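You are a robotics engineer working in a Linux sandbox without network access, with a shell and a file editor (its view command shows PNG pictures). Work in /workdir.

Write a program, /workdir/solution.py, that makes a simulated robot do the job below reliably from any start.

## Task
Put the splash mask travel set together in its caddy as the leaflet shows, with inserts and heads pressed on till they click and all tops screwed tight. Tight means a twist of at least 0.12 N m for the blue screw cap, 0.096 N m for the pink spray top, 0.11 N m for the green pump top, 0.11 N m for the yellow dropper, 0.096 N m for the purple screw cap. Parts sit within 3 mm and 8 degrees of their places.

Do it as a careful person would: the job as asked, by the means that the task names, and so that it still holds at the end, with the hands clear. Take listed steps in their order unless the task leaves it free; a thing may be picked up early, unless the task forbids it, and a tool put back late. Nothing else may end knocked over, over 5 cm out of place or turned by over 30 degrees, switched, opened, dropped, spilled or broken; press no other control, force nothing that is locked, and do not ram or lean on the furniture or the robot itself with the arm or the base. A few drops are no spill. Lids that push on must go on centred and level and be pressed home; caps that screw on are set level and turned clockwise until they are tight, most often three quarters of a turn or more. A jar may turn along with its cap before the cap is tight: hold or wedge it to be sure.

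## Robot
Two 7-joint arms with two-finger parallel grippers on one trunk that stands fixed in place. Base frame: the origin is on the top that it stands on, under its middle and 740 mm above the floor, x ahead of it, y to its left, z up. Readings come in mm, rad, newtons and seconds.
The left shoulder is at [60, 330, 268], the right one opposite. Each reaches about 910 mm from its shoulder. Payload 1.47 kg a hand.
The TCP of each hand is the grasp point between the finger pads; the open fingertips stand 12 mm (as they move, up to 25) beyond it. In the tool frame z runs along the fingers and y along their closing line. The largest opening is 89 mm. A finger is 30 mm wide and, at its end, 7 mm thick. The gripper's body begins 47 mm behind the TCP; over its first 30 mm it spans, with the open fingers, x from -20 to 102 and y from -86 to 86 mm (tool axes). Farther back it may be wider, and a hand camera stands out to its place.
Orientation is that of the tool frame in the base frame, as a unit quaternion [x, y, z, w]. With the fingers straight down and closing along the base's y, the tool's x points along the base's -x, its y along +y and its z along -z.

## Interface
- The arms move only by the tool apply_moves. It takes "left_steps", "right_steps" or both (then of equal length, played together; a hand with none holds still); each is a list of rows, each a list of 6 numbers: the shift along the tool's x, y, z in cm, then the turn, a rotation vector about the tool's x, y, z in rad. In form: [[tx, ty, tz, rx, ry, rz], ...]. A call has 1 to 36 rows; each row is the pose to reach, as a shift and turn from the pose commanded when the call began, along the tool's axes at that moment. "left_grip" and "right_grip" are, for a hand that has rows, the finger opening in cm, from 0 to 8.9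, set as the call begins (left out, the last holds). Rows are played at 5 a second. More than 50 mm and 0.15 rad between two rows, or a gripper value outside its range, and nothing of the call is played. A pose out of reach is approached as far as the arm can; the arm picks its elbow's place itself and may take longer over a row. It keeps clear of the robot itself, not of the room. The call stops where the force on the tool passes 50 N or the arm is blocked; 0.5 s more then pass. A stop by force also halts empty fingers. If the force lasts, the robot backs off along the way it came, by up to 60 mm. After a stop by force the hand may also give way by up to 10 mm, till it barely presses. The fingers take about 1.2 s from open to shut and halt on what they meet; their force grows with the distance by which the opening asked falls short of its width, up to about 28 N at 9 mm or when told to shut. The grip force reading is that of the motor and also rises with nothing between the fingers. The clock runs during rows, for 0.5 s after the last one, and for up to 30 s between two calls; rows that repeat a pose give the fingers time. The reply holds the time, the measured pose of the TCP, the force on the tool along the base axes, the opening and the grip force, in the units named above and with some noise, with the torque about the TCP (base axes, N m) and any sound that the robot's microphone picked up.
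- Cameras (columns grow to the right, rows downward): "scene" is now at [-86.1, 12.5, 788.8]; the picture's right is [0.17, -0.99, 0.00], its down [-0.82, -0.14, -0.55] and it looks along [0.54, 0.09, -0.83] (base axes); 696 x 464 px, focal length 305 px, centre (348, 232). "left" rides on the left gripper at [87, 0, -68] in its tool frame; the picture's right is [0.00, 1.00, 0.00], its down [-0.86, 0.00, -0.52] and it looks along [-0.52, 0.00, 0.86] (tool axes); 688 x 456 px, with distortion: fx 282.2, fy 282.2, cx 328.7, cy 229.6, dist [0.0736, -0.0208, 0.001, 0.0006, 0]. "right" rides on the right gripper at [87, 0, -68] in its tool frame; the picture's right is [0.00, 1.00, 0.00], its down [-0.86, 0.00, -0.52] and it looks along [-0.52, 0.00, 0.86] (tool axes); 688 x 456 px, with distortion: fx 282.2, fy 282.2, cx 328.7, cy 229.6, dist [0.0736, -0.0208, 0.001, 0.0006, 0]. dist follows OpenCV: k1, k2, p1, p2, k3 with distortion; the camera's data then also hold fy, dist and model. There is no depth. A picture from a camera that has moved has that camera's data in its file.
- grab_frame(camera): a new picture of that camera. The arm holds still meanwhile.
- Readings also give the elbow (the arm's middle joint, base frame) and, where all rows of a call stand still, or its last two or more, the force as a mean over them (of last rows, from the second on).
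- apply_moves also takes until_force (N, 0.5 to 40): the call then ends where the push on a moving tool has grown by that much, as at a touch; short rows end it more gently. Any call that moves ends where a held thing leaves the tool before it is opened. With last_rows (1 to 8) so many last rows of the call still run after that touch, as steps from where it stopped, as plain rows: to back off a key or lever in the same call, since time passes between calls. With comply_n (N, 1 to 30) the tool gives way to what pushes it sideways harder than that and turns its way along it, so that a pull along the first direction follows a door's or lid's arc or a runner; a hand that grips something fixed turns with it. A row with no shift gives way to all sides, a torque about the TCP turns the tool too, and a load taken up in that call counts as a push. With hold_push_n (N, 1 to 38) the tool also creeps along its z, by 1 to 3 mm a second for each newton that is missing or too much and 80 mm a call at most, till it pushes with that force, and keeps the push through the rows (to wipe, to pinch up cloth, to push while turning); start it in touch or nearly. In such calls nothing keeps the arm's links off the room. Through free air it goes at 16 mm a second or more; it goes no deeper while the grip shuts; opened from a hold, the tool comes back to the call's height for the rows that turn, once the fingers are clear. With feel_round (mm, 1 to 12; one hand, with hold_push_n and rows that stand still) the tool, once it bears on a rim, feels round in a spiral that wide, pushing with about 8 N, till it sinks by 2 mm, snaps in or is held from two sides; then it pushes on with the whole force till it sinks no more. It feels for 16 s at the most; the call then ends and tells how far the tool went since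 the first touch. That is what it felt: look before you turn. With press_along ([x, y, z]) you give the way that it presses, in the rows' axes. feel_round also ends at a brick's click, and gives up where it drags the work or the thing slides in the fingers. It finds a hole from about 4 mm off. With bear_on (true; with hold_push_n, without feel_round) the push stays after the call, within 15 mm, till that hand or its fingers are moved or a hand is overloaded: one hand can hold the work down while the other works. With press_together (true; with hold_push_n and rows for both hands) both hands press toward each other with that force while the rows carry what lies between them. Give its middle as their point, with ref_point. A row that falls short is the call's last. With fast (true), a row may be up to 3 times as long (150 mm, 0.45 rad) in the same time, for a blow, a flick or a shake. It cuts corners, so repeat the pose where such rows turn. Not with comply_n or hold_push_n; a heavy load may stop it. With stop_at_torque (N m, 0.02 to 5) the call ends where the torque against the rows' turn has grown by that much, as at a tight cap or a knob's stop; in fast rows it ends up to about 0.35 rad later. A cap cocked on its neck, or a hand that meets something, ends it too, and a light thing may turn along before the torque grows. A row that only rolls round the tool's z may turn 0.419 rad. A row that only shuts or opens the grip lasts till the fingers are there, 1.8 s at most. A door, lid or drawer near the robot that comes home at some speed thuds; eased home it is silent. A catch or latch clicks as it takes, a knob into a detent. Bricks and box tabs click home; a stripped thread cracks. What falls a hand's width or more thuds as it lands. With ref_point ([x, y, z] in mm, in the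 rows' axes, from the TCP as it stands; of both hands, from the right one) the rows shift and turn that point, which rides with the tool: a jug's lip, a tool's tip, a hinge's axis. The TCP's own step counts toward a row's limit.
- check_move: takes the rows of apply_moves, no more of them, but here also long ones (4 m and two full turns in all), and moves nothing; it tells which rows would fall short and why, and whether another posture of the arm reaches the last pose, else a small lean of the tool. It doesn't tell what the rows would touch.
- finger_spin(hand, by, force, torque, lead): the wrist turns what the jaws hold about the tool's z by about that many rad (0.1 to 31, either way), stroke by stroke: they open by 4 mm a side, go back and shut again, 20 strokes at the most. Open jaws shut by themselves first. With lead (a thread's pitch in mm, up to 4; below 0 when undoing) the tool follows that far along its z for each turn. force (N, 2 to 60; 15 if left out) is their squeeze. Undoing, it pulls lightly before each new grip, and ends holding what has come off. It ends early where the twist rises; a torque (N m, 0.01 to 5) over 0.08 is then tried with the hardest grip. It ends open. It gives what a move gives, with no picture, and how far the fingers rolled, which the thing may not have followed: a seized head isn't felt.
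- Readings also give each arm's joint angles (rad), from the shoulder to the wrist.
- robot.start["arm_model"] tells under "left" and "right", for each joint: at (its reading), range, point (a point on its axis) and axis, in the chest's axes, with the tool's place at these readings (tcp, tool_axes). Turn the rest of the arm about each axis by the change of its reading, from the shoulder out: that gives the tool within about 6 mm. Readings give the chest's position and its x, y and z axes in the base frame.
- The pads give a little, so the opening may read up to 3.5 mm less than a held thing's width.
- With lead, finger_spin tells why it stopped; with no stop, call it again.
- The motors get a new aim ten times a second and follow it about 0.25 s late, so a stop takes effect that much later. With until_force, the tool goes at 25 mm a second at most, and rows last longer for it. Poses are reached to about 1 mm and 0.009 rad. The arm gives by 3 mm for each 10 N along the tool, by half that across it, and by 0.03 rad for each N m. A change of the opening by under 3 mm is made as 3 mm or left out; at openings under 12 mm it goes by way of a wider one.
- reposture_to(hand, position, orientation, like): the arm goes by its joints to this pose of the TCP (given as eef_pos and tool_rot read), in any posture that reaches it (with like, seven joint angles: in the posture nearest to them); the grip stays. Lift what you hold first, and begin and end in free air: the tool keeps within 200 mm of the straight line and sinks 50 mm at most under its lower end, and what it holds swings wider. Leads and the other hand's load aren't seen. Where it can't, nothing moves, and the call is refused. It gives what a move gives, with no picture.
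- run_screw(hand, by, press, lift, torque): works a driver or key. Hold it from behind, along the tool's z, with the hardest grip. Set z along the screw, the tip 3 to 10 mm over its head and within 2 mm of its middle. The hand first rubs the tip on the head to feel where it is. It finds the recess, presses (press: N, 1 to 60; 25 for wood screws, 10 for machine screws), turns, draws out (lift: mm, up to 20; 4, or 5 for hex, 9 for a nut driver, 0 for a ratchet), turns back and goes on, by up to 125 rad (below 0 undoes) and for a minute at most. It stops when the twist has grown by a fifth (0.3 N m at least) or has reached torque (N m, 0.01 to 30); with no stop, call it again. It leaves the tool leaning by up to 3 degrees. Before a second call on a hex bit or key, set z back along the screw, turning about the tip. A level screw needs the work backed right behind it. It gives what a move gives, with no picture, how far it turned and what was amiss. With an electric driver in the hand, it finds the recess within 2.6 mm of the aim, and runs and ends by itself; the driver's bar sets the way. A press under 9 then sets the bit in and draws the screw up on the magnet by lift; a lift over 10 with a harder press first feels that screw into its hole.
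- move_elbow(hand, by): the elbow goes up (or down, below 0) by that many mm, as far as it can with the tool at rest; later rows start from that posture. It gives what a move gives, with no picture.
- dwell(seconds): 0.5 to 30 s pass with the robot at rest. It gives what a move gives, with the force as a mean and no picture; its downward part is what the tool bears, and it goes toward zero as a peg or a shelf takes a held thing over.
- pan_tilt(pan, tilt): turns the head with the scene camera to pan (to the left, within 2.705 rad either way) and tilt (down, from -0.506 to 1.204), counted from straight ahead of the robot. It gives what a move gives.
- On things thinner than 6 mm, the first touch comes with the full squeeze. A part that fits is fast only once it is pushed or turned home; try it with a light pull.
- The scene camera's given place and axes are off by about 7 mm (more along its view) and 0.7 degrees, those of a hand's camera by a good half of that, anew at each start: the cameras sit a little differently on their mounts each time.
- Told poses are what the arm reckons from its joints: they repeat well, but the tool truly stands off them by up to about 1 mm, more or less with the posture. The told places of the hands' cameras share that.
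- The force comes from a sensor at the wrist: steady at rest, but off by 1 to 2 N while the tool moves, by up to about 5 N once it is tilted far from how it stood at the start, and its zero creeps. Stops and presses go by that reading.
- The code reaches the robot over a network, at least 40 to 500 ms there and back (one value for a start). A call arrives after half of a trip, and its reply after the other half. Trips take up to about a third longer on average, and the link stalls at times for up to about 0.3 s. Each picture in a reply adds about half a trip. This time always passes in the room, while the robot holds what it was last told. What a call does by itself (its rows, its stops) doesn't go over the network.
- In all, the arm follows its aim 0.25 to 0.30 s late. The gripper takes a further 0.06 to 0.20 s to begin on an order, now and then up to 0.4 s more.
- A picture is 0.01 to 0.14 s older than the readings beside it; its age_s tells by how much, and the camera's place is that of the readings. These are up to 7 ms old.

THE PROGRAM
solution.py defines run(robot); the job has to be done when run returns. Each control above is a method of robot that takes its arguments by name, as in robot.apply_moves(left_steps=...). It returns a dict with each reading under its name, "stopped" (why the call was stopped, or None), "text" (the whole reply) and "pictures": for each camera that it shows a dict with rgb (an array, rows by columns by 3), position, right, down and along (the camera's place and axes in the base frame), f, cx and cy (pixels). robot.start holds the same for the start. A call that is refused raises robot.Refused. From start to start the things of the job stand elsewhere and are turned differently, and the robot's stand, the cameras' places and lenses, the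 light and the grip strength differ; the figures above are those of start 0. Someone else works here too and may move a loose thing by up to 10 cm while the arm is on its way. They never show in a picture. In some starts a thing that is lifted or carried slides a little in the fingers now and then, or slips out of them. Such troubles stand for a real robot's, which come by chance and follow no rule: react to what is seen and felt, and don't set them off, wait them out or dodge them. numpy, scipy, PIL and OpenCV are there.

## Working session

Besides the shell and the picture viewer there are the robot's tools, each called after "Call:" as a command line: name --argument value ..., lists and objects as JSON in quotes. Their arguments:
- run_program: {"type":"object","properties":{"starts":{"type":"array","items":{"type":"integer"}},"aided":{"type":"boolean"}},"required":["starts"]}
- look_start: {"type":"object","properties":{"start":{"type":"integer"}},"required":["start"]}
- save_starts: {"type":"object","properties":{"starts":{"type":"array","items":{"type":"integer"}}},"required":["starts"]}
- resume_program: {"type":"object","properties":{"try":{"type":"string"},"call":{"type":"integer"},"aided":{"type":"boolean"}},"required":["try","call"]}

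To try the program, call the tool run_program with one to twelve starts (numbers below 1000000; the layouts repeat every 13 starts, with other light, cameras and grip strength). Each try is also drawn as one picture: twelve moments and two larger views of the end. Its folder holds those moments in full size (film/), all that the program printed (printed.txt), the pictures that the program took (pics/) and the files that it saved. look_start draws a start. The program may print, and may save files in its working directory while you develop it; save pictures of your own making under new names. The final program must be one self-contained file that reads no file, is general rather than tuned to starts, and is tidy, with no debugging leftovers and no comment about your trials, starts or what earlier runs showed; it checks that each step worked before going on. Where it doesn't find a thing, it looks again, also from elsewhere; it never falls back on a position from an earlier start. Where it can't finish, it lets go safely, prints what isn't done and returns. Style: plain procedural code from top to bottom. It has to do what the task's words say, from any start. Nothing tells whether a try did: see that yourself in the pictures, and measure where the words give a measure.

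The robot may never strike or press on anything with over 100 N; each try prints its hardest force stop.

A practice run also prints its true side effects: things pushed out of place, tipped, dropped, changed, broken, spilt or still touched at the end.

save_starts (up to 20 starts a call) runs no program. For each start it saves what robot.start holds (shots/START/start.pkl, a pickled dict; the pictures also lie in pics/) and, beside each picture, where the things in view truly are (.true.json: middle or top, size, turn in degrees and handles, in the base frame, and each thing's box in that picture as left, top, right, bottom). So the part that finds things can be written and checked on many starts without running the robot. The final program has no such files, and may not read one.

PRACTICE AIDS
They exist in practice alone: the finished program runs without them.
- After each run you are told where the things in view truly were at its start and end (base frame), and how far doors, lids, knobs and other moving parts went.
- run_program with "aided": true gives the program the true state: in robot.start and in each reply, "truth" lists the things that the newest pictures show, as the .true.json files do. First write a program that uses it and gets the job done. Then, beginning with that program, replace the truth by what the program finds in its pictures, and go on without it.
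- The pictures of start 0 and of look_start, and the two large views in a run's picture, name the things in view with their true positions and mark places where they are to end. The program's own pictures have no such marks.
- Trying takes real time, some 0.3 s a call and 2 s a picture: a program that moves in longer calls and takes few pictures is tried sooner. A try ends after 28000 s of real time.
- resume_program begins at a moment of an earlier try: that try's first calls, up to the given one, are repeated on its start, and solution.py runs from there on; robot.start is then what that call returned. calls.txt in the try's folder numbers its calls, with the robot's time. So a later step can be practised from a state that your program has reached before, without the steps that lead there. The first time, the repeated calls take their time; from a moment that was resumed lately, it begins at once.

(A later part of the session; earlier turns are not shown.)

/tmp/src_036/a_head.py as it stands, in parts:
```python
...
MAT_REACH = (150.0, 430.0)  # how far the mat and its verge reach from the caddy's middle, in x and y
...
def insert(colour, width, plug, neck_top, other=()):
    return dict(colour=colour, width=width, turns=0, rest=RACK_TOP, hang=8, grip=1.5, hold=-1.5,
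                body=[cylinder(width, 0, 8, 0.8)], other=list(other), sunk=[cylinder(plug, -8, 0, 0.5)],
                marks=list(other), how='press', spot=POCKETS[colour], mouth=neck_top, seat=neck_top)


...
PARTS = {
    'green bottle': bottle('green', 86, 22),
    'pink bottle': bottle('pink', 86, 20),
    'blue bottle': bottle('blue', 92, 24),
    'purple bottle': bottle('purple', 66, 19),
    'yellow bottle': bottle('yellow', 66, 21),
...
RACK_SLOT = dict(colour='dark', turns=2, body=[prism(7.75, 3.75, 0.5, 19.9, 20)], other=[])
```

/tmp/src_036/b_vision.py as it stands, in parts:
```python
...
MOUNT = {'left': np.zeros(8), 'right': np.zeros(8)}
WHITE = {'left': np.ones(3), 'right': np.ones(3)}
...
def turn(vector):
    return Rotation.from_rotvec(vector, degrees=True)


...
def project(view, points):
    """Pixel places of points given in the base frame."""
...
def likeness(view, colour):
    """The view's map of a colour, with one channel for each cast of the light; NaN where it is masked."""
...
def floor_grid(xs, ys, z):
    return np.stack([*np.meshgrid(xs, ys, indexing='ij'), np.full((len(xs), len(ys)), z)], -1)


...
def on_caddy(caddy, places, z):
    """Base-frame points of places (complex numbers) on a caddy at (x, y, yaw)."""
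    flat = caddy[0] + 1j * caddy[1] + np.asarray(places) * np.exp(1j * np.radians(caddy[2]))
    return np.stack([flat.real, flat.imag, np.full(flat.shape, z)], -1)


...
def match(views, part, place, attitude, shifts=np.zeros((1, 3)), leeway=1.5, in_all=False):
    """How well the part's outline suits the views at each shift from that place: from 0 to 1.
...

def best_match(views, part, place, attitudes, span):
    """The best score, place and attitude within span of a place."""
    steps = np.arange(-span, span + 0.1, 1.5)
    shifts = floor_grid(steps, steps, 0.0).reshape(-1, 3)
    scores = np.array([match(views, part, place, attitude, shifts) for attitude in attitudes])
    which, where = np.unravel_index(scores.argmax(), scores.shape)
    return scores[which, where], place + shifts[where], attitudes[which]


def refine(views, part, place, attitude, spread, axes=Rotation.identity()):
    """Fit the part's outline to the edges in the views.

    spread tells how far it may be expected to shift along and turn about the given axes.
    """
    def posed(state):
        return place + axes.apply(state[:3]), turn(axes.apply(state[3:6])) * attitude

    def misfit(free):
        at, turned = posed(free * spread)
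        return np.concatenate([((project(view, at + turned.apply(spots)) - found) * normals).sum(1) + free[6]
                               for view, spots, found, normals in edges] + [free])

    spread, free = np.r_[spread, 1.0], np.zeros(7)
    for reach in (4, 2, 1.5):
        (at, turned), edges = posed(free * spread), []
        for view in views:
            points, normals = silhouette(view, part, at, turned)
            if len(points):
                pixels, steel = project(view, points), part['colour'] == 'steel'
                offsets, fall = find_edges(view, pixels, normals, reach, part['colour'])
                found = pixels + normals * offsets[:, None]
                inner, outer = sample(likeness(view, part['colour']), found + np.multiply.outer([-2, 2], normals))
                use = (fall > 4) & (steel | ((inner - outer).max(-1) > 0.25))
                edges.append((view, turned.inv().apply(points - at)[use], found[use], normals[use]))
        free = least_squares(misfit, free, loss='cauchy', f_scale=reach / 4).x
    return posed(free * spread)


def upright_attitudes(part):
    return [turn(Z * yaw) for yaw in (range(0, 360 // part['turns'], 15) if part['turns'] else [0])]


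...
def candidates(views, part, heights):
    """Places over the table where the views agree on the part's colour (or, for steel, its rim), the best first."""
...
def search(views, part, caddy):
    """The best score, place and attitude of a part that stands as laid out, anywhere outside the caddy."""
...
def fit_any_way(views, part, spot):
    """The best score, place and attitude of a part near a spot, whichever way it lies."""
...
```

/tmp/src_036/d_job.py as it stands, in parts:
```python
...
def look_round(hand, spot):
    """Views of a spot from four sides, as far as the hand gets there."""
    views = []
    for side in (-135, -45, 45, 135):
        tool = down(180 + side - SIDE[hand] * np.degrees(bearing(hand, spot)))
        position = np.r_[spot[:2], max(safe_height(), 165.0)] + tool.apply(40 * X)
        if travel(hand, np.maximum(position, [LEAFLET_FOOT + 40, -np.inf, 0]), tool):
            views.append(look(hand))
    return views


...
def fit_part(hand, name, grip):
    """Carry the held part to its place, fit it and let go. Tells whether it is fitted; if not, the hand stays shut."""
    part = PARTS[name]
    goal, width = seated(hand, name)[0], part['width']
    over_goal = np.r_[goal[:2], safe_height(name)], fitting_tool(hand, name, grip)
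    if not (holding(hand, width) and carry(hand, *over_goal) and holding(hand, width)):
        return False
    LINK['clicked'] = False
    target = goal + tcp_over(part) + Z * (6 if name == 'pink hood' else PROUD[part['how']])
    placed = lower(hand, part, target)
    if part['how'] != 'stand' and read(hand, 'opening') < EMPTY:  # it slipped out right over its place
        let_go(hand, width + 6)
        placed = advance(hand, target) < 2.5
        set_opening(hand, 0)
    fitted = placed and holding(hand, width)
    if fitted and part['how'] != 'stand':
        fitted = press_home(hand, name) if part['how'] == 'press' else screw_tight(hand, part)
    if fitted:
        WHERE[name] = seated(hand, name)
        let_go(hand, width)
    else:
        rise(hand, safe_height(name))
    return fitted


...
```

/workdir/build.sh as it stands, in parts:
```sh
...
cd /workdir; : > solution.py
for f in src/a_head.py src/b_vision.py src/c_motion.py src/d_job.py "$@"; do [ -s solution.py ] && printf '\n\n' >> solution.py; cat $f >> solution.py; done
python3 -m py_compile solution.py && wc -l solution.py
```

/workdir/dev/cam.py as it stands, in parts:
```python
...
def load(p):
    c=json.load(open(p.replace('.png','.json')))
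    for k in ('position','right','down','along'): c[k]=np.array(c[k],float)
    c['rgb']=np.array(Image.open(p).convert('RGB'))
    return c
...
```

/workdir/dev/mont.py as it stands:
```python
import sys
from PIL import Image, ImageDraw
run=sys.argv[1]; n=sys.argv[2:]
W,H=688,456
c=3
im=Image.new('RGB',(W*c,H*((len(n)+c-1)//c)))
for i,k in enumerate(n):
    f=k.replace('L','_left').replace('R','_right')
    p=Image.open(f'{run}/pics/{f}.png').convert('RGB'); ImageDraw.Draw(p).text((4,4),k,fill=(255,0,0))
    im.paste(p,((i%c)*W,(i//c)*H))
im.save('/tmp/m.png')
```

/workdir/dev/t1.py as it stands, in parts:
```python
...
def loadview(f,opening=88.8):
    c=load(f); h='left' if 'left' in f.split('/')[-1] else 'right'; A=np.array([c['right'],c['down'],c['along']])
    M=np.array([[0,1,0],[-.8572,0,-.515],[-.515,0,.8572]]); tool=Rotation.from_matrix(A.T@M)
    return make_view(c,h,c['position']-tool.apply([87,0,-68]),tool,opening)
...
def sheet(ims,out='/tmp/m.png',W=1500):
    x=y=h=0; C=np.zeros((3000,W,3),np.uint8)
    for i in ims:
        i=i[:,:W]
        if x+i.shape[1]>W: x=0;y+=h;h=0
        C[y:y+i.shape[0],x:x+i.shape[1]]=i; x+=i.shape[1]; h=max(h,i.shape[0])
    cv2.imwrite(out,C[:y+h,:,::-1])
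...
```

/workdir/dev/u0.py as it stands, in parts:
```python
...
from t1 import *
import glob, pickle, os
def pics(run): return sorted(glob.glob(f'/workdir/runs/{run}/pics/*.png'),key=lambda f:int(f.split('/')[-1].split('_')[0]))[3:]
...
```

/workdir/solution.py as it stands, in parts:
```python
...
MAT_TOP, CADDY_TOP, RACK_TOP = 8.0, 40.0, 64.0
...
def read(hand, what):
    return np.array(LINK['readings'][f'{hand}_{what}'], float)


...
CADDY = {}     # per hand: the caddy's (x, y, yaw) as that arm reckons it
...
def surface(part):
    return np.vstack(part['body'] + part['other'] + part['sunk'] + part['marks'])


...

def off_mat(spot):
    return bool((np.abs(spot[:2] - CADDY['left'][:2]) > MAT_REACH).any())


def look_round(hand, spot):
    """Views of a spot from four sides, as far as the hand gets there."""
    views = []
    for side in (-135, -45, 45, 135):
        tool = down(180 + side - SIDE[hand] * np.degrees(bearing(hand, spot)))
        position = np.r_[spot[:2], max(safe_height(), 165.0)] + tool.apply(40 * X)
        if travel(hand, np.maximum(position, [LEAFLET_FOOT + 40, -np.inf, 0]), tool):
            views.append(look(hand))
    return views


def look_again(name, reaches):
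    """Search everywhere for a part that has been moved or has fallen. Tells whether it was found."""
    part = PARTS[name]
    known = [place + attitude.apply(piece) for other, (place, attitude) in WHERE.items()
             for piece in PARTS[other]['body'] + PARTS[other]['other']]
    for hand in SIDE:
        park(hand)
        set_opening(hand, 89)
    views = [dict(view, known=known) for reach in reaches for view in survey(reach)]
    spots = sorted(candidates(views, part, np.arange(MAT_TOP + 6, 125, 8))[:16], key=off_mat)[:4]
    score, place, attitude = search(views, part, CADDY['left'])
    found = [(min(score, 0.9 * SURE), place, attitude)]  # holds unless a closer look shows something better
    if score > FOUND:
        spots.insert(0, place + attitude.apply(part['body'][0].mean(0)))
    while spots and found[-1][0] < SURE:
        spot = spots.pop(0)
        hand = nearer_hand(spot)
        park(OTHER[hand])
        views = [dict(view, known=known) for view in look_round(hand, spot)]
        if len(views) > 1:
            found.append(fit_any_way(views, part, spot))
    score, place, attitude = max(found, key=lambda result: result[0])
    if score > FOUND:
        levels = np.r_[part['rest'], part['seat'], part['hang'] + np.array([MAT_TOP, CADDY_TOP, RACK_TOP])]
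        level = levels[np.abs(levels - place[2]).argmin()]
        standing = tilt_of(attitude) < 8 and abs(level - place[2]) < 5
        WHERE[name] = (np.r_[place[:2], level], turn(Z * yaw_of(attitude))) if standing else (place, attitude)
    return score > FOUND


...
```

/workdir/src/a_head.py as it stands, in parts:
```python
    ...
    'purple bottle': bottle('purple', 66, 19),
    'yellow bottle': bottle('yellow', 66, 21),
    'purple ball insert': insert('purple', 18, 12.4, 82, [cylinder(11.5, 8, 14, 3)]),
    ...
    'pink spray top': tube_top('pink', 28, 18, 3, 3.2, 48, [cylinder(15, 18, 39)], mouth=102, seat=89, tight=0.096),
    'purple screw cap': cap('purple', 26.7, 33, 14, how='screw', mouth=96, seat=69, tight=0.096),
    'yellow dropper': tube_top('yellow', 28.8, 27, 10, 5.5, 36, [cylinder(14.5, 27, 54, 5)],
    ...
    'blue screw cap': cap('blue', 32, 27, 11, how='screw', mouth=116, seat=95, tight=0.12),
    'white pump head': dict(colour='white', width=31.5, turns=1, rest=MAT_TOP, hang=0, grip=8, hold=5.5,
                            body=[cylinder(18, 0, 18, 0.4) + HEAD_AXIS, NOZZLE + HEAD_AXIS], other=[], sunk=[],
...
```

```bash
cd /workdir/dev; sed -i 's/^import glob, pickle, os/import glob, pickle, os, json/' u0.py; time OMP_NUM_THREADS=1 python3 u0.py > /tmp/u0.txt 2>&1; tail -3 /tmp/u0.txt; grep -c png /tmp/u0.txt; wc -l /tmp/u0.txt
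cat > u1.py <<'E'
from u0 import *
D=pickle.load(open('u0.pkl','rb')); part=PARTS['spatula']
def use(run):
    e=D[run]; MOUNT.update(e['mount']); WHITE.update(e['white']); return e
def crop(v,pt,r=50,sc=2,img=None):
    uv=project(v,np.array(pt,float)).astype(int); im=np.pad(v['rgb'] if img is None else img,((r,r),(r,r),(0,0)))
    return cv2.resize(im[uv[1]:uv[1]+2*r,uv[0]:uv[0]+2*r].astype(np.uint8),None,fx=sc,fy=sc,interpolation=cv2.INTER_CUBIC)
if __name__=='__main__':
  for run in D:
    e=use(run)
    if 'pick' not in e: continue
    true=np.array([407,382+e['dy'],44.])+np.r_[e['cal']['left'][:2]-[443,40+e['dy']],0]
    S=[loadview(f) for f in e['surv']]; s,p,a=search(S,part,e['cal']['left'])
    V=[loadview(e['pick'][0],40),loadview(e['pick'][1],18)]
    s1,p1,a1=best_match(V[:1],part,p,[a]+upright_attitudes(part),18); p2,a2=refine(V[:1],part,p1,a1,[5,5,0,0,0,10])
    s3,p3,a3=best_match(V[1:],RACK_SLOT,p2,[a2],7.5); p4,a4=refine(V,RACK_SLOT,p3,a3,[5,5,0,0,0,10])
    y=lambda a:'%4.0f'%((a.as_rotvec(degrees=True)[2])%180)
    print(run,'search %.2f'%s,(p-true)[:2].round(),y(a),'| top %.2f'%s1,(p2-true)[:2].round(1),y(a2),'| slot %.2f'%s3,(p4-true)[:2].round(1),y(a4),flush=True)
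E
time OMP_NUM_THREADS=1 python3 u1.py
```

```text
041_start409 [442.61  39.06  -0.03] [1.01 1.01 0.98] ['443_left.png', '447_left.png']
041_start410 [444.56 -59.72  -0.06] [1.06 1.02 0.92] ['549_left.png', '553_left.png']
041_start411 [441.41  39.57  -0.18] [1.03 1.01 0.96] ['446_left.png', '450_left.png']
69
70 /tmp/u0.txt
020_start42 search 0.66 [0. 1.]   90 | top 0.42 [1.4 0.1]   92 | slot 0.47 [-2.  -0.2]   97
020_start44 search 0.75 [0. 1.]   90 | top 0.74 [ 1.8 -0. ]   90 | slot 0.52 [-1.6 -0.3]   90
020_start45 search 0.71 [ 1. -0.]   90 | top 0.82 [0.6 0.3]   90 | slot 0.38 [-2.1 -0.2]   91
020_start46 search 0.56 [ 2. -1.]   75 | top 0.78 [ 2.1 -0.4]   90 | slot 0.43 [-0.9 -0.5]   91
020_start47 search 0.72 [1. 0.]   90 | top 0.67 [ 1.8 -0. ]   91 | slot 0.52 [-0.8 -0.2]   92
020_start48 search 0.70 [ 1. -0.]   90 | top 0.90 [ 1.8 -0.5]   89 | slot 0.64 [-1.4 -0.2]   92
020_start49 search 0.65 [ 1. -0.]   90 | top 0.77 [1.1 0.1]   91 | slot 0.48 [-1.2  0. ]   94
020_start50 search 0.71 [1. 0.]   90 | top 0.50 [ 1.4 -0.1]   89 | slot 0.43 [-2.6  0.2]   92
020_start51 search 0.71 [ 1. -0.]   90 | top 0.54 [2.1 2.1]   82 | slot 0.44 [-1.2 -0.4]   90
022_start58 search 0.69 [0. 1.]   90 | top 0.79 [ 1.4 -0.4]   90 | slot 0.59 [-1.8 -0.3]   90
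022_start59 search 0.68 [1. 1.]   90 | top 0.52 [1.1 0.6]   89 | slot 0.39 [-1.9  0.4]   91
022_start60 search 0.75 [1. 1.]   90 | top 0.45 [0.9 0.2]   91 | slot 0.47 [-2.1  0.2]   91
022_start61 search 0.61 [ 1. -0.]   90 | top 0.84 [ 0.8 -0. ]   90 | slot 0.48 [-2.2 -0.4]   90
022_start62 search 0.67 [ 1. -1.]   90 | top 0.76 [-0.4 -0.9]   89 | slot 0.50 [-3.  -0.2]   90
022_start63 search 0.64 [1. 0.]   90 | top 0.62 [1.3 0.5]   90 | slot 0.63 [-1.4  0.3]   89
022_start64 search 0.62 [1. 0.]   90 | top 0.59 [ 2.4 -0.2]   89 | slot 0.52 [ 0.1 -0.6]   84
022_start65 search 0.70 [0. 1.]   90 | top 0.63 [1.6 1.2]   90 | slot 0.42 [-2.3  0.8]   89
022_start66 search 0.71 [1. 0.]   90 | top 0.85 [1.1 0.3]   91 | slot 0.46 [-1.5  0.3]   90
022_start67 search 0.67 [1. 1.]   90 | top 0.79 [0.9 0.2]   90 | slot 0.50 [-1.9  0.2]   90
022_start68 search 0.73 [-0.  0.]   90 | top 0.89 [ 1.2 -0.8]   91 | slot 0.48 [-2.3 -0.5]   92
022_start69 search 0.72 [ 1. -1.]   90 | top 0.74 [1.4 0.2]   91 | slot 0.44 [-1.8  0. ]   92
028_start100 search 0.73 [1. 0.]   90 | top 0.85 [ 1.  -0.4]   90 | slot 0.47 [-2.1  0.2]   91
028_start101 search 0.73 [1. 0.]   90 | top 0.53 [ 1.5 -0.9]   89 | slot 0.42 [-2.7 -1.1]   90
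028_start102 search 0.75 [0. 1.]   90 | top 0.80 [ 1.7 -0.6]   89 | slot 0.51 [-1.7 -0.1]   91
028_start103 search 0.63 [0. 1.]   90 | top 0.62 [1.7 0. ]   89 | slot 0.55 [-1.7 -0.2]   91
028_start104 search 0.72 [1. 1.]   90 | top 0.77 [ 1.6 -1.5]   90 | slot 0.42 [-1.2  0.3]   90
028_start105 search 0.58 [ 2. -1.]   90 | top 0.64 [2.3 0. ]   90 | slot 0.45 [-1.5 -0.3]   91
028_start106 search 0.66 [0. 1.]   90 | top 0.58 [ 1.4 -0.3]   91 | slot 0.48 [-2.6 -0.4]   90
028_start107 search 0.67 [0. 0.]   90 | top 0.90 [1.2 0.5]   89 | slot 0.51 [-1.6  0.1]   90
028_start108 search 0.78 [1. 1.]   90 | top 0.67 [ 1.  -1.6]   91 | slot 0.52 [-1.7 -0.5]   92
028_start109 search 0.70 [1. 0.]   90 | top 0.83 [1.7 0.9]   90 | slot 0.48 [-2.3  0.2]   92
028_start110 search 0.67 [ 1. -1.]   90 | top 0.78 [ 2.  -1.9]   88 | slot 0.52 [-1.6 -0.8]   90
028_start111 search 0.70 [ 1. -0.]   90 | top 0.70 [ 2.1 -0.8]   89 | slot 0.47 [-2.1 -0.4]   90
029_start200 search 0.68 [ 3. -0.]   90 | top 0.81 [ 2.9 -0.7]   89 | slot 0.37 [-1.2 -0.6]   91
029_start201 search 0.70 [ 2. -0.]   90 | top 0.62 [1.5 0.7]   91 | slot 0.45 [-1.2  0.7]   93
029_start202 search 0.70 [ 1. -1.]   90 | top 0.42 [1.7 0.4]   89 | slot 0.44 [-2.2  0.2]   90
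029_start203 search 0.59 [1. 1.]   90 | top 0.77 [1.3 0.1]   86 | slot 0.52 [-1.1  0.2]   91
029_start204 search 0.70 [0. 0.]   90 | top 0.87 [ 1.1 -0.3]   90 | slot 0.41 [-2.2 -0.2]   93
029_start205 search 0.65 [ 1. -0.]   90 | top 0.55 [0.9 1.1]   90 | slot 0.42 [-1.9 -0.5]  100
029_start206 search 0.70 [2. 0.]   90 | top 0.79 [1.6 0.6]   89 | slot 0.42 [-1.4  0.3]   90
029_start207 search 0.68 [1. 1.]   90 | top 0.61 [1.  0.9]   91 | slot 0.49 [-2.3  0.4]   92
029_start208 search 0.72 [0. 1.]   90 | top 0.55 [1.  0.2]   89 | slot 0.41 [-2.5 -0. ]   90
029_start209 search 0.69 [ 1. -0.]   90 | top 0.71 [2.8 0.3]   89 | slot 0.44 [-0.7  0.3]   89
029_start210 search 0.75 [ 1. -1.]   90 | top 0.67 [ 1.5 -0.4]   91 | slot 0.54 [-1.6 -0.1]   95
029_start211 search 0.72 [0. 1.]   90 | top 0.64 [ 0.7 -1.2]   90 | slot 0.48 [-2.2 -0.2]   91
036_start300 search 0.76 [1. 1.]   90 | top 0.87 [1.4 0.6]   90 | slot 0.44 [-1.9  0. ]   98
036_start301 search 0.74 [1. 0.]   90 | top 0.46 [1.5 0.1]   90 | slot 0.45 [-2.2  0.7]   93
036_start302 search 0.75 [ 0. -0.]   90 | top 0.89 [ 0.2 -0.1]   90 | slot 0.58 [-3.  -0.1]   93
036_start303 search 0.67 [0. 0.]   75 | top 0.46 [ 0.6 -1.3]   91 | slot 0.50 [-2.2 -0.5]   92
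036_start304 search 0.70 [-0.  1.]   90 | top 0.91 [ 1.2 -1. ]   91 | slot 0.42 [-2.9 -0. ]   90
036_start305 search 0.70 [ 2. -0.]   90 | top 0.49 [ 0.5 -2.7]   90 | slot 0.42 [-2.   0.3]   91
036_start306 search 0.79 [ 1. -0.]   90 | top 0.89 [2.3 0.2]   90 | slot 0.43 [-1.9 -0.2]   96
036_start307 search 0.76 [2. 0.]   90 | top 0.91 [1.5 0.2]   88 | slot 0.45 [-1.8  0.3]   91
036_start308 search 0.73 [ 1. -1.]   90 | top 0.40 [1.3 2.2]   91 | slot 0.48 [-2.2 -0.7]   89
036_start309 search 0.68 [1. 0.]   90 | top 0.80 [1.3 0.1]   89 | slot 0.45 [-1.   1.1]   89
036_start310 search 0.74 [1. 1.]   90 | top 0.75 [ 1.1 -0.3]   92 | slot 0.51 [-1.6  0.1]   91
036_start311 search 0.69 [ 2. -1.]   90 | top 0.87 [1.3 0. ]   91 | slot 0.47 [-3.  -1.1]   91
041_start400 search 0.79 [ 1. -0.]   90 | top 0.86 [2. 0.]   90 | slot 0.50 [-1.5 -0.2]   91
041_start401 search 0.68 [0. 1.]   90 | top 0.81 [ 1.7 -0.8]   91 | slot 0.53 [-1.8  0.1]   89
041_start402 search 0.64 [ 1. -1.]   90 | top 0.87 [ 0.5 -2.2]   89 | slot 0.46 [-1.7 -0.5]   91
041_start403 search 0.65 [1. 1.]   90 | top 0.84 [2.  0.2]   90 | slot 0.39 [-1.7 -0.5]   90
041_start404 search 0.65 [ 1. -1.]   90 | top 0.68 [ 0.5 -0.1]   92 | slot 0.45 [-1.8 -0.4]   90
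041_start405 search 0.63 [1. 1.]   90 | top 0.78 [0.9 0.8]   91 | slot 0.52 [-1.5  0.3]   95
041_start406 search 0.70 [1. 1.]   90 | top 0.60 [0.9 0.7]   89 | slot 0.50 [-2.3 -0.1]   91
041_start407 search 0.67 [1. 1.]   90 | top 0.88 [1.5 1. ]   89 | slot 0.41 [-2.6  1. ]   89
041_start408 search 0.73 [1. 0.]   90 | top 0.71 [0.8 0.8]   92 | slot 0.48 [-1.4  0.7]   97
041_start409 search 0.67 [ 1. -1.]   90 | top 0.73 [0.7 0. ]   89 | slot 0.41 [-2.   0.4]   90
041_start410 search 0.70 [1. 1.]   90 | top 0.81 [0.8 0.4]   91 | slot 0.46 [-2.1  0. ]   89
041_start411 search 0.67 [1. 0.]   90 | top 0.54 [ 19.8 -11.4]   89 | slot 0.28 [ 25.4 -17.8]   89
real	0m59.747s
user	0m54.749s
sys	0m1.951s

real	1m15.808s
user	1m14.942s
sys	0m1.424s
```

```bash
cd /workdir/dev; cat > u2.py <<'E'
from u1 import *
ims=[]
for run in ('041_start411','036_start308','029_start202','020_start51'):
    e=use(run); true=np.array([407,382+e['dy'],44.])
    for f,op in ((e['pick'][0],40),(e['pick'][1],18)):
        v=loadview(f,op); pt=true+[0,0,60]
        ims+= [crop(v,pt,60,3),crop(v,pt,60,3,np.nan_to_num(likeness(v,'copper'),nan=.3)*255)]
    v=loadview(e['pick'][0],40); rgb=cv2.GaussianBlur(v['rgb'],(0,0),.6)/WHITE['left']; hsv=cv2.cvtColor(rgb.astype(np.float32),cv2.COLOR_RGB2HSV)
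    for nm,pt in (('wood',true+[-22,-11,20]),('wood2',true+[20,-11,20]),('top',true+[1,0,80])):
        u=project(v,pt).round().astype(int); print(run,nm,v['rgb'][u[1],u[0]],hsv[u[1],u[0]])
sheet(ims,W=1440)
E
python3 u2.py
```

```text
041_start411 wood [213. 173. 125.] [ 32.63   0.36 207.8 ]
041_start411 wood2 [185. 160. 138.] [ 26.1    0.2  176.97]
041_start411 top [193. 147. 123.] [ 17.94   0.31 185.36]
036_start308 wood [159. 127.  90.] [ 31.82   0.41 156.47]
036_start308 wood2 [97. 92. 90.] [ 4.88  0.04 97.68]
036_start308 top [162. 118.  99.] [ 16.29   0.36 156.3 ]
029_start202 wood [133. 109.  81.] [ 31.17   0.31 126.12]
029_start202 wood2 [191. 152. 105.] [ 32.5    0.37 180.11]
029_start202 top [158. 113.  90.] [ 16.32   0.35 150.42]
020_start51 wood [159. 133.  94.] [ 33.07   0.39 159.22]
020_start51 wood2 [175. 149. 109.] [ 33.27   0.36 174.68]
020_start51 top [143. 104.  84.] [ 17.59   0.4  142.96]
```

View /tmp/m.png

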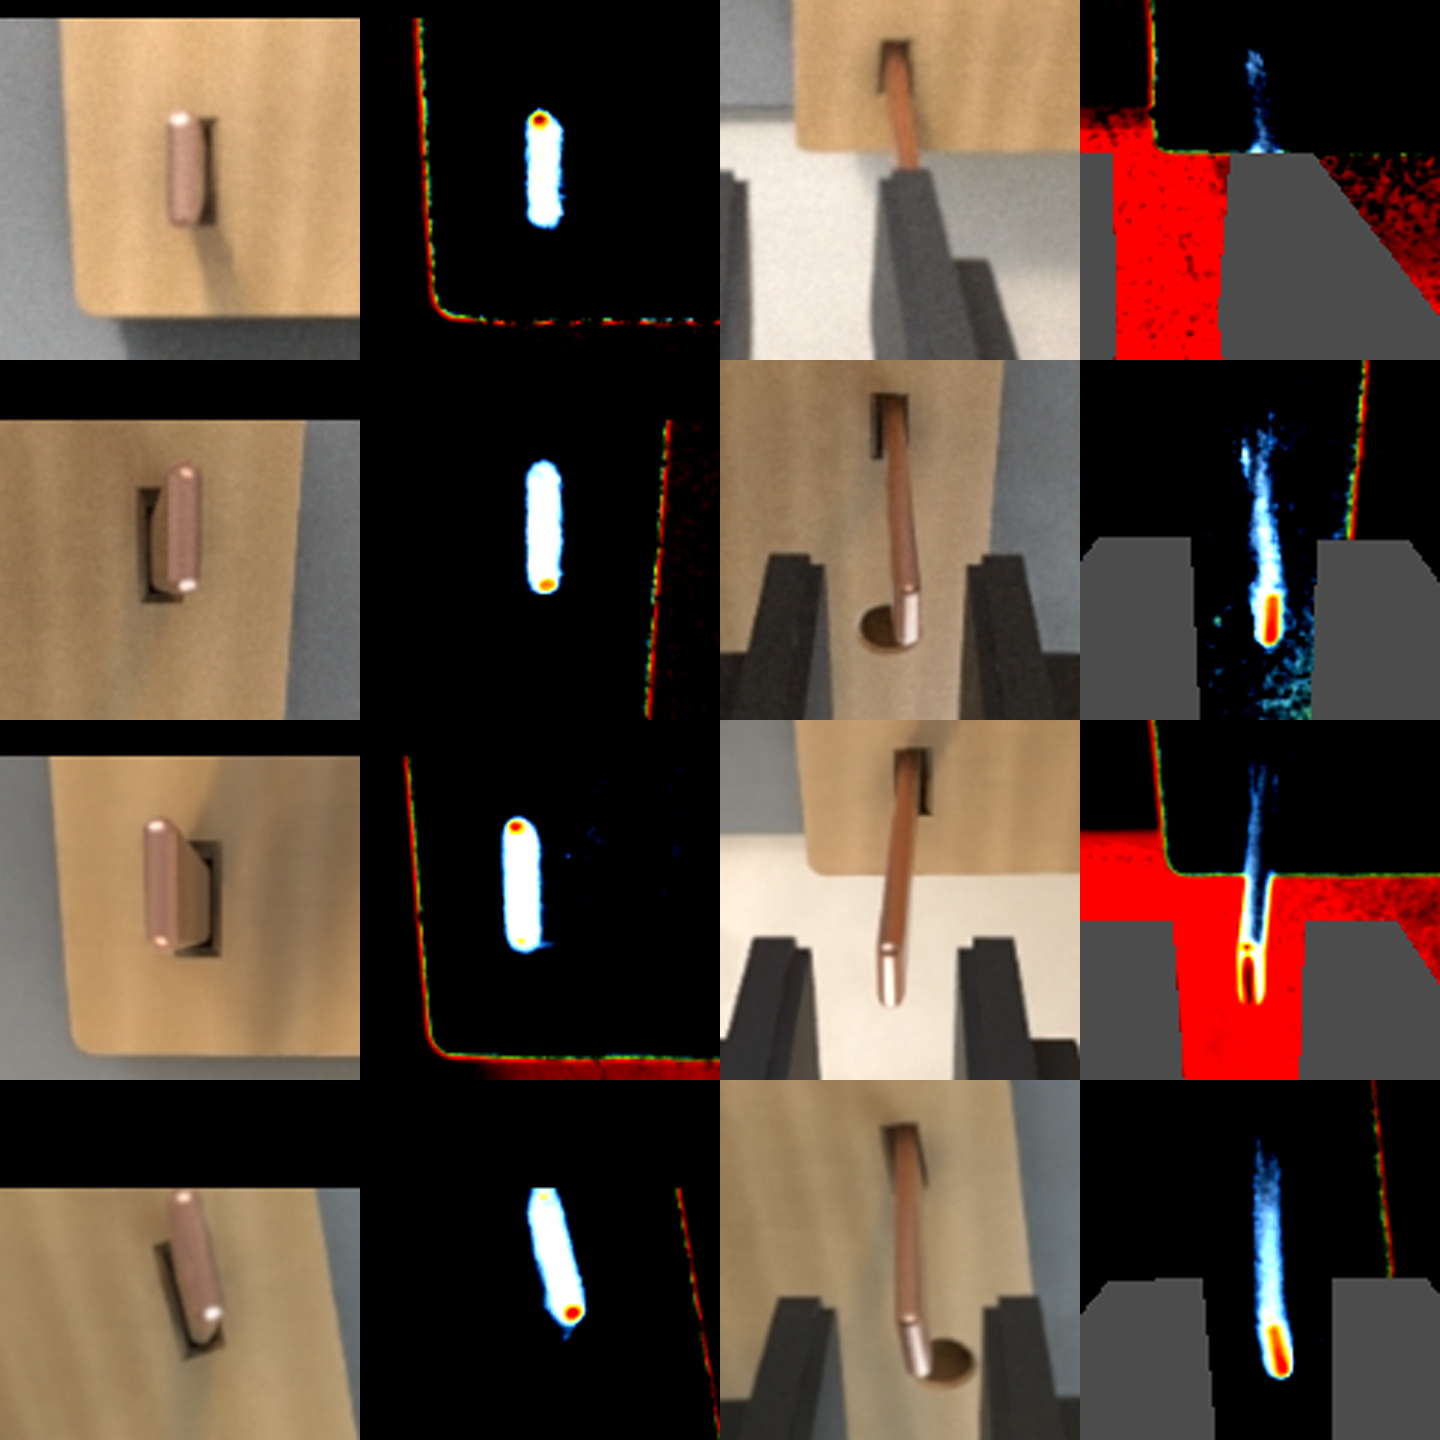

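```bash
cd /workdir/dev; cat > u3.py <<'E'
from u1 import *
def known_for(e,name,done_all=True):
    caddy=e['cal']['left']; dy=e['dy']; known=[]; names=list(PARTS)
    for i,n in enumerate(names):
        p=PARTS[n]
        if n==name: continue
        if i<names.index(name): pl,at=on_caddy(caddy,complex(*p['spot']),float(p['seat'])),turn([0,0,p.get('heading',0)])
        else: pl,at=np.r_[np.array(TRUE[n])+[6.75*(n=='white pump head'),dy],p['rest']],turn([0,0,{'spatula':90,'white pump head':-90}.get(n,0)])
        known+=[pl+at.apply(q) for q in p['body']+p['other']]
    return known
def tilt_of(a): return np.degrees(np.arccos(np.clip(a.apply(Z)[2],-1,1)))
def num(f): return int(f.split('/')[-1].split('_')[0])
if __name__=='__main__':
  for run,name,first,last in (('041_start411','spatula',461,520),('036_start309','spatula',469,506),('036_start300','spatula',471,508)):
    e=use(run); K=known_for(e,name); part=PARTS[name]; F=[f for f in pics(run) if first<=num(f)<=last]
    V=[dict(loadview(f),known=K) for f in F[:12]]
    c=candidates(V,part,np.arange(14,125,8))[:16]; off=lambda s:bool((np.abs(s[:2]-e['cal']['left'][:2])>MAT_REACH).any())
    spots=sorted(c,key=off)[:4]; s,p,a=search(V,part,e['cal']['left']); print(run,'search',round(s,2),p); print(c.round().astype(int).tolist())
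    if s>.33: spots.insert(0,p+a.apply(part['body'][0].mean(0)))
    R=F[12:]
    print([(num(f),np.round(loadview(f)['tcp']).astype(int).tolist()) for f in R])
    for sp in spots:
        G=[dict(v,known=K) for v in map(loadview,R) if np.linalg.norm(v['tcp'][:2]-sp[:2])<60 and abs(v['tool'].apply(Z)[2])>.99][:4]
        if len(G)>1:
            s,p,a=fit_any_way(G,part,sp); print('  spot',sp,len(G),'->',round(s,2),p,p+a.apply(80*Z),round(tilt_of(a)))
  e=use('041_start411'); v=loadview(e['pick'][0],40); true=np.array([407,382,44.])+np.r_[e['cal']['left'][:2]-[443,40],0]
  print(best_match([v],PARTS['spatula'],true,upright_attitudes(PARTS['spatula']),4.5)[:2])
E
time python3 u3.py
```

```text
041_start411 search 0.65 [408.  380.5  44. ]
[[406, 382, 118], [627, -500, 110], [627, -514, 94], [634, -418, 118], [639, -438, 86], [628, -443, 78], [639, -514, 78], [640, -458, 54], [646, -479, 22], [632, -468, 38], [648, -538, 22], [630, -386, 54], [633, -326, 118], [636, -348, 94], [640, 544, 38], [640, -386, 54]]
[(490, [384, 349, 177]), (492, [439, 358, 177]), (494, [431, 413, 177]), (496, [376, 405, 176]), (499, [383, 350, 177]), (501, [438, 359, 177]), (503, [429, 414, 177]), (505, [374, 405, 177]), (509, [593, -519, 177]), (511, [609, -465, 176]), (514, [610, -478, 176]), (516, [603, -441, 177]), (518, [612, -386, 176]), (520, [525, -486, 176])]
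  spot [408.  380.5 111.5] 4 -> 0.44 [403.83 380.78  44.81] [407.31 381.12 124.73] 3
  spot [406.5 382.  118. ] 4 -> 0.44 [403.82 380.73  44.76] [407.31 381.13 124.69] 3
  spot [ 627. -500.  110.] 3 -> 0.46 [ 611.28 -475.54   75.46] [ 691.27 -474.96   76.43] 89
  spot [ 627.  -513.5   94. ] 3 -> 0.46 [ 611.22 -475.45   75.58] [ 691.21 -474.9    76.54] 89
  spot [ 634.5 -417.5  118. ] 3 -> 0.43 [ 603.74 -459.71  104.4 ] [ 683.73 -459.03  105.67] 89
036_start309 search 0.38 [420.  392.5  44. ]
[[423, 392, 118], [626, -416, 118], [634, -448, 70], [632, -437, 86], [626, -496, 110], [642, -485, 14], [636, -464, 46], [630, -482, 14], [636, -516, 62], [628, -382, 54], [639, -527, 38], [624, -320, 118], [627, -330, 110], [626, -344, 94], [344, 394, 70], [644, -290, 14]]
[(498, [398, 361, 176]), (500, [453, 371, 177]), (502, [443, 426, 177]), (504, [388, 416, 177]), (506, [338, 395, 177])]
  spot [420.  392.5 111.5] 4 -> 0.58 [405.02 380.77  57.99] [426.85 394.8  133.67] 19
  spot [423.  392.5 118. ] 4 -> 0.58 [405.04 380.78  57.98] [426.84 394.8  133.67] 19
  spot [343.5 394.   70. ] 2 -> 0.22 [318.21 365.96  12.14] [315.59 367.09  92.09] 2
036_start300 search 0.25 [ 627. -470.   44.]
[[368, 240, 70], [432, 271, 70], [350, 272, 78], [624, -460, 118], [627, -472, 102], [626, -536, 118], [630, -504, 62], [392, 253, 70], [405, 259, 70], [388, 271, 118], [642, -320, 14], [632, -306, 102], [628, -206, 110], [321, 306, 22], [628, -154, 110], [294, -143, 118]]
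[(500, [334, 221, 176]), (502, [387, 205, 177]), (504, [403, 259, 177]), (506, [350, 274, 177]), (508, [356, 233, 177])]
  spot [367.5 239.5  70. ] 4 -> 0.86 [433.66 272.04  67.48] [362.28 235.92  67.48] 90
  spot [349.5 272.5  78. ] 4 -> 0.88 [433.35 272.19  68.03] [361.98 236.04  68.19] 90
  spot [391.5 253.   70. ] 4 -> 0.85 [433.48 272.07  67.63] [362.11 235.92  67.26] 90
(np.float64(0.7408183813095093), array([406.91, 380.07,  44.  ]))
real	2m56.660s
user	2m55.335s
sys	0m1.494s
```

```bash
cd /workdir; python3 - <<'E'
p='src/b_vision.py'; s=open(p).read()
old=s[s.index('def best_match'):s.index('def refine')]
new='''def best_match(views, part, place, attitudes, span):
    """The best score, place and attitude within span of a place. Of two that suit alike, the nearer one wins."""
    step = 0.75 if np.ptp(part['body'][0][:, 1]) < 5 else 1.5  # a thin part would fall between coarser steps
    steps = np.arange(-span, span + 0.1, step)
    shifts = floor_grid(steps, steps, 0.0).reshape(-1, 3)
    scores = np.array([match(views, part, place, attitude, shifts) for attitude in attitudes])
    which, where = np.unravel_index((scores * (1 - np.linalg.norm(shifts, axis=1) / 100)).argmax(), scores.shape)
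    return scores[which, where], place + shifts[where], attitudes[which]


'''
open(p,'w').write(s.replace(old,new))
import glob
p=[f for f in glob.glob('src/*.py') if 'def off_mat' in open(f).read()][0]; s=open(p).read()
old=s[s.index('def off_mat'):s.index('def look_round')]
new='''def afloat(spot, lowest):
    """Whether a thing at that spot, reaching down to that height, would hang in the air beside the mat."""
    return lowest > MAT_TOP + 4 and (np.abs(spot[:2] - CADDY['left'][:2]) > MAT_REACH).any()


def credible(part, score, place, attitude):
    """A find as it is, or with no score if nothing could bear the part there."""
    if score > 0:
        points = place + attitude.apply(surface(part))
        score *= not afloat(points.mean(0), points[:, 2].min())
    return score, place, attitude


'''
s=s.replace(old,new)
s=s.replace('''    spots = sorted(candidates(views, part, np.arange(MAT_TOP + 6, 125, 8))[:16], key=off_mat)[:4]
    score, place, attitude = search(views, part, CADDY['left'])
''','''    spots = [spot for spot in candidates(views, part, np.arange(MAT_TOP + 6, 125, 8))
             if not afloat(spot, spot[2] - part['width'])][:5]
    score, place, attitude = credible(part, *search(views, part, CADDY['left']))
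''')
s=s.replace('''        if len(views) > 1:
            found.append(fit_any_way(views, part, spot))
''','''        if len(views) > 2:
            found.append(credible(part, *fit_any_way(views, part, spot)))
''')
open(p,'w').write(s); print(p)
E
./build.sh; diff /tmp/solution_036.py solution.py; cd dev; time OMP_NUM_THREADS=1 python3 u1.py > /tmp/u1.txt; python3 - <<'E'
import re,numpy as np
R=[]
for l in open('/tmp/u1.txt'):
    v=[float(x) for x in re.findall(r'-?\d+\.?\d*',l.split(' ',1)[1])]; R.append(v)
R=np.array(R); np.set_printoptions(precision=2,suppress=True,linewidth=170); print(R.shape); print(R.min(0)); print(np.median(R,0)); print(R.max(0))
E
tail -1 /tmp/u1.txt
```

```text
src/d_job.py
1269 solution.py
370,371c370,372
<     """The best score, place and attitude within span of a place."""
<     steps = np.arange(-span, span + 0.1, 1.5)
---
>     """The best score, place and attitude within span of a place. Of two that suit alike, the nearer one wins."""
>     step = 0.75 if np.ptp(part['body'][0][:, 1]) < 5 else 1.5  # a thin part would fall between coarser steps
>     steps = np.arange(-span, span + 0.1, step)
374c375
<     which, where = np.unravel_index(scores.argmax(), scores.shape)
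---
>     which, where = np.unravel_index((scores * (1 - np.linalg.norm(shifts, axis=1) / 100)).argmax(), scores.shape)
806,807c807,817
< def off_mat(spot):
<     return bool((np.abs(spot[:2] - CADDY['left'][:2]) > MAT_REACH).any())
---
> def afloat(spot, lowest):
>     """Whether a thing at that spot, reaching down to that height, would hang in the air beside the mat."""
>     return lowest > MAT_TOP + 4 and (np.abs(spot[:2] - CADDY['left'][:2]) > MAT_REACH).any()
> 
> 
> def credible(part, score, place, attitude):
>     """A find as it is, or with no score if nothing could bear the part there."""
>     if score > 0:
>         points = place + attitude.apply(surface(part))
>         score *= not afloat(points.mean(0), points[:, 2].min())
>     return score, place, attitude
830,831c840,842
<     spots = sorted(candidates(views, part, np.arange(MAT_TOP + 6, 125, 8))[:16], key=off_mat)[:4]
<     score, place, attitude = search(views, part, CADDY['left'])
---
>     spots = [spot for spot in candidates(views, part, np.arange(MAT_TOP + 6, 125, 8))
>              if not afloat(spot, spot[2] - part['width'])][:5]
>     score, place, attitude = credible(part, *search(views, part, CADDY['left']))
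840,841c851,852
<         if len(views) > 1:
<             found.append(fit_any_way(views, part, spot))
---
>         if len(views) > 2:
>             found.append(credible(part, *fit_any_way(views, part, spot)))
(69, 12)
[ 0.56  0.   -1.   75.    0.64 -0.4  -2.2  87.    0.37 -3.   -1.2  84.  ]
[ 0.72  1.    0.   90.    0.84  1.4   0.   90.    0.47 -1.8  -0.1  91.  ]
[  0.79   2.     2.    90.     0.94   2.9    1.7   94.     0.64   0.     1.1  100.  ]
041_start411 search 0.71 [ 2. -0.]   90 | top 0.79 [ 1.  -0.8]   91 | slot 0.47 [-1.1 -0.5]   95
real	2m47.647s
user	2m45.925s
sys	0m2.055s
```

```bash
cd /workdir; sed -i 's/        if len(views) > 2:/        if len(views) > 1:/' src/d_job.py; ./build.sh; cd dev; cat > u4.py <<'E'
from u3 import *
worst={}
for run in [r for r in D if r[:3] in ('036','041')][::2]+['041_start411']:
    e=use(run); S=[loadview(f) for f in e['surv']]
    for n,part in PARTS.items():
        s,p,a=search(S,part,e['cal']['left']); t=np.array(TRUE[n])+[6.75*(n=='white pump head'),e['dy']]
        w=worst.setdefault(n,[9,0]); w[0]=min(w[0],round(s,2)); w[1]=max(w[1],round(np.linalg.norm(p[:2]-t),1))
for n in worst: print(n,*worst[n])
E
cat > u5.py <<'E'
from u3 import *
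src=open('/workdir/src/d_job.py').read(); exec(src[src.index('def afloat'):src.index('def look_round')]); CADDY={}
def surface(part): return np.vstack(part['body'] + part['other'] + part['sunk'] + part['marks'])
for run,name in (('041_start411','spatula'),('036_start309','spatula'),('036_start300','spatula'),('036_start301','yellow bottle'),('036_start311','yellow bottle'),('041_start410','yellow bottle'),('041_start403','white pump head'),('041_start407','purple screw cap'),('041_start408','pink hood')):
    e=use(run); CADDY.update(e['cal']); K=known_for(e,name); part=PARTS[name]; F=pics(run)[14:]
    P=[json.load(open(f[:-4]+'.json'))['position'] for f in F]
    i=[k for k,p in enumerate(P) if abs(p[2]-348)<4 and abs(p[0]-467)<5 and abs(p[1]-110)<5][0]
    V=[dict(loadview(f),known=K) for f in F[i:i+12]]
    spots=[s for s in candidates(V,part,np.arange(14,125,8)) if not afloat(s,s[2]-part['width'])][:5]
    s,p,a=credible(part,*search(V,part,e['cal']['left']))
    print(run,name,[f.split('/')[-1][:-4] for f in F[i-2:i]+F[i+12:i+13]],'search',round(s,2),p,np.round(spots).astype(int).tolist(),flush=True)
    if run=='041_start411':
        R=[dict(loadview(f),known=K) for f in F[i+20:i+26]]
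        for G,sp in ((R[:2],[627,-500,110.]),(R[2:5],[634.5,-417.5,118])):
            r=fit_any_way(G,part,np.array(sp)); print('   false',round(r[0],2),r[1],'->',credible(part,*r)[0])
E
(OMP_NUM_THREADS=1 timeout 500 python3 u4.py > /tmp/u4.txt 2>&1 &) ; time OMP_NUM_THREADS=1 timeout 520 python3 u5.py; sleep 5; cat /tmp/u4.txt
```

```text
1269 solution.py
041_start411 spatula ['446_left', '450_left', '490_left'] search 0.69 [407.25 381.25  44.  ] [[406, 382, 118], [633, -488, 14], [633, -540, 14], [648, -498, 14], [399, 406, 78]]
   false 0.56 [ 655.69 -455.38  112.36] -> 0.0
   false 0.25 [ 618.61 -447.91   59.22] -> 0.0
036_start309 spatula ['454_left', '458_left', '498_left'] search 0.39 [420.   393.25  44.  ] [[423, 392, 118], [642, -485, 14], [630, -482, 14], [344, 394, 70], [644, -290, 14]]
036_start300 spatula ['456_left', '460_left', '500_left'] search 0.0 [ 627.75 -470.75   44.  ] [[368, 240, 70], [432, 271, 70], [350, 272, 78], [392, 253, 70], [405, 259, 70]]
036_start301 yellow bottle ['144_right', '149_right', '188_right'] search 0.7 [ 303.  -102.5    8. ] [[306, -102, 62], [350, -104, 110], [338, -58, 118], [356, 19, 118], [339, -158, 118]]
036_start311 yellow bottle ['145_right', '149_right', '188_right'] search 0.63 [ 340.5 -225.5    8. ] [[339, -226, 54], [378, -118, 118], [364, -154, 118], [426, -118, 118], [298, 36, 110]]
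041_start410 yellow bottle ['142_right', '147_right', '186_right'] search 0.57 [ 427.5 -315.5    8. ] [[428, -316, 54], [308, -10, 118], [489, -244, 118], [308, -56, 118], [309, 96, 118]]
041_start403 white pump head ['426_left', '430_left', '467_left'] search 0.82 [558. 367.   8.] [[554, 364, 22], [494, -4, 22], [444, -26, 102], [520, 22, 110], [504, -42, 54]]
041_start407 purple screw cap ['300_left', '304_left', '346_left'] search 0.85 [453. 274.   8.] [[453, 274, 30], [498, 224, 118], [498, 310, 118], [498, 271, 118], [501, 156, 118]]
041_start408 pink hood ['449_left', '453_left', '490_left'] search 0.78 [462. 403.   8.] [[462, 404, 30], [502, 403, 118], [504, 316, 118], [502, 366, 118], [462, 313, 118]]
real	1m35.393s
user	1m31.910s
sys	0m1.992s
```

```bash
while pgrep -f u4.py >/dev/null; do sleep 3; done; cat /tmp/u4.txt; cd /workdir; awk 'length>120{print FILENAME": "FNR}' solution.py; python3 dev/mont.py runs/041_start410 142R 147R 186R 188R 190R 192R
```

```text
green bottle 0.62 2.1
pink bottle 0.62 2.1
blue bottle 0.52 2.2
purple bottle 0.56 2.2
yellow bottle 0.56 2.1
purple ball insert 0.68 2.1
yellow wiper 0.77 2.0
blue reducer 0.67 2.0
green pump top 0.73 2.5
pink spray top 0.71 2.5
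purple screw cap 0.68 3.2
yellow dropper 0.75 3.2
blue screw cap 0.54 3.2
white pump head 0.76 2.7
pink hood 0.74 3.2
spatula 0.7 2.7
funnel 0.55 2.5
```

```bash
cd /workdir; cp solution.py /tmp/solution_042.py; rm -rf /tmp/src_042; cp -r src /tmp/src_042
```

```text
(no output)
```

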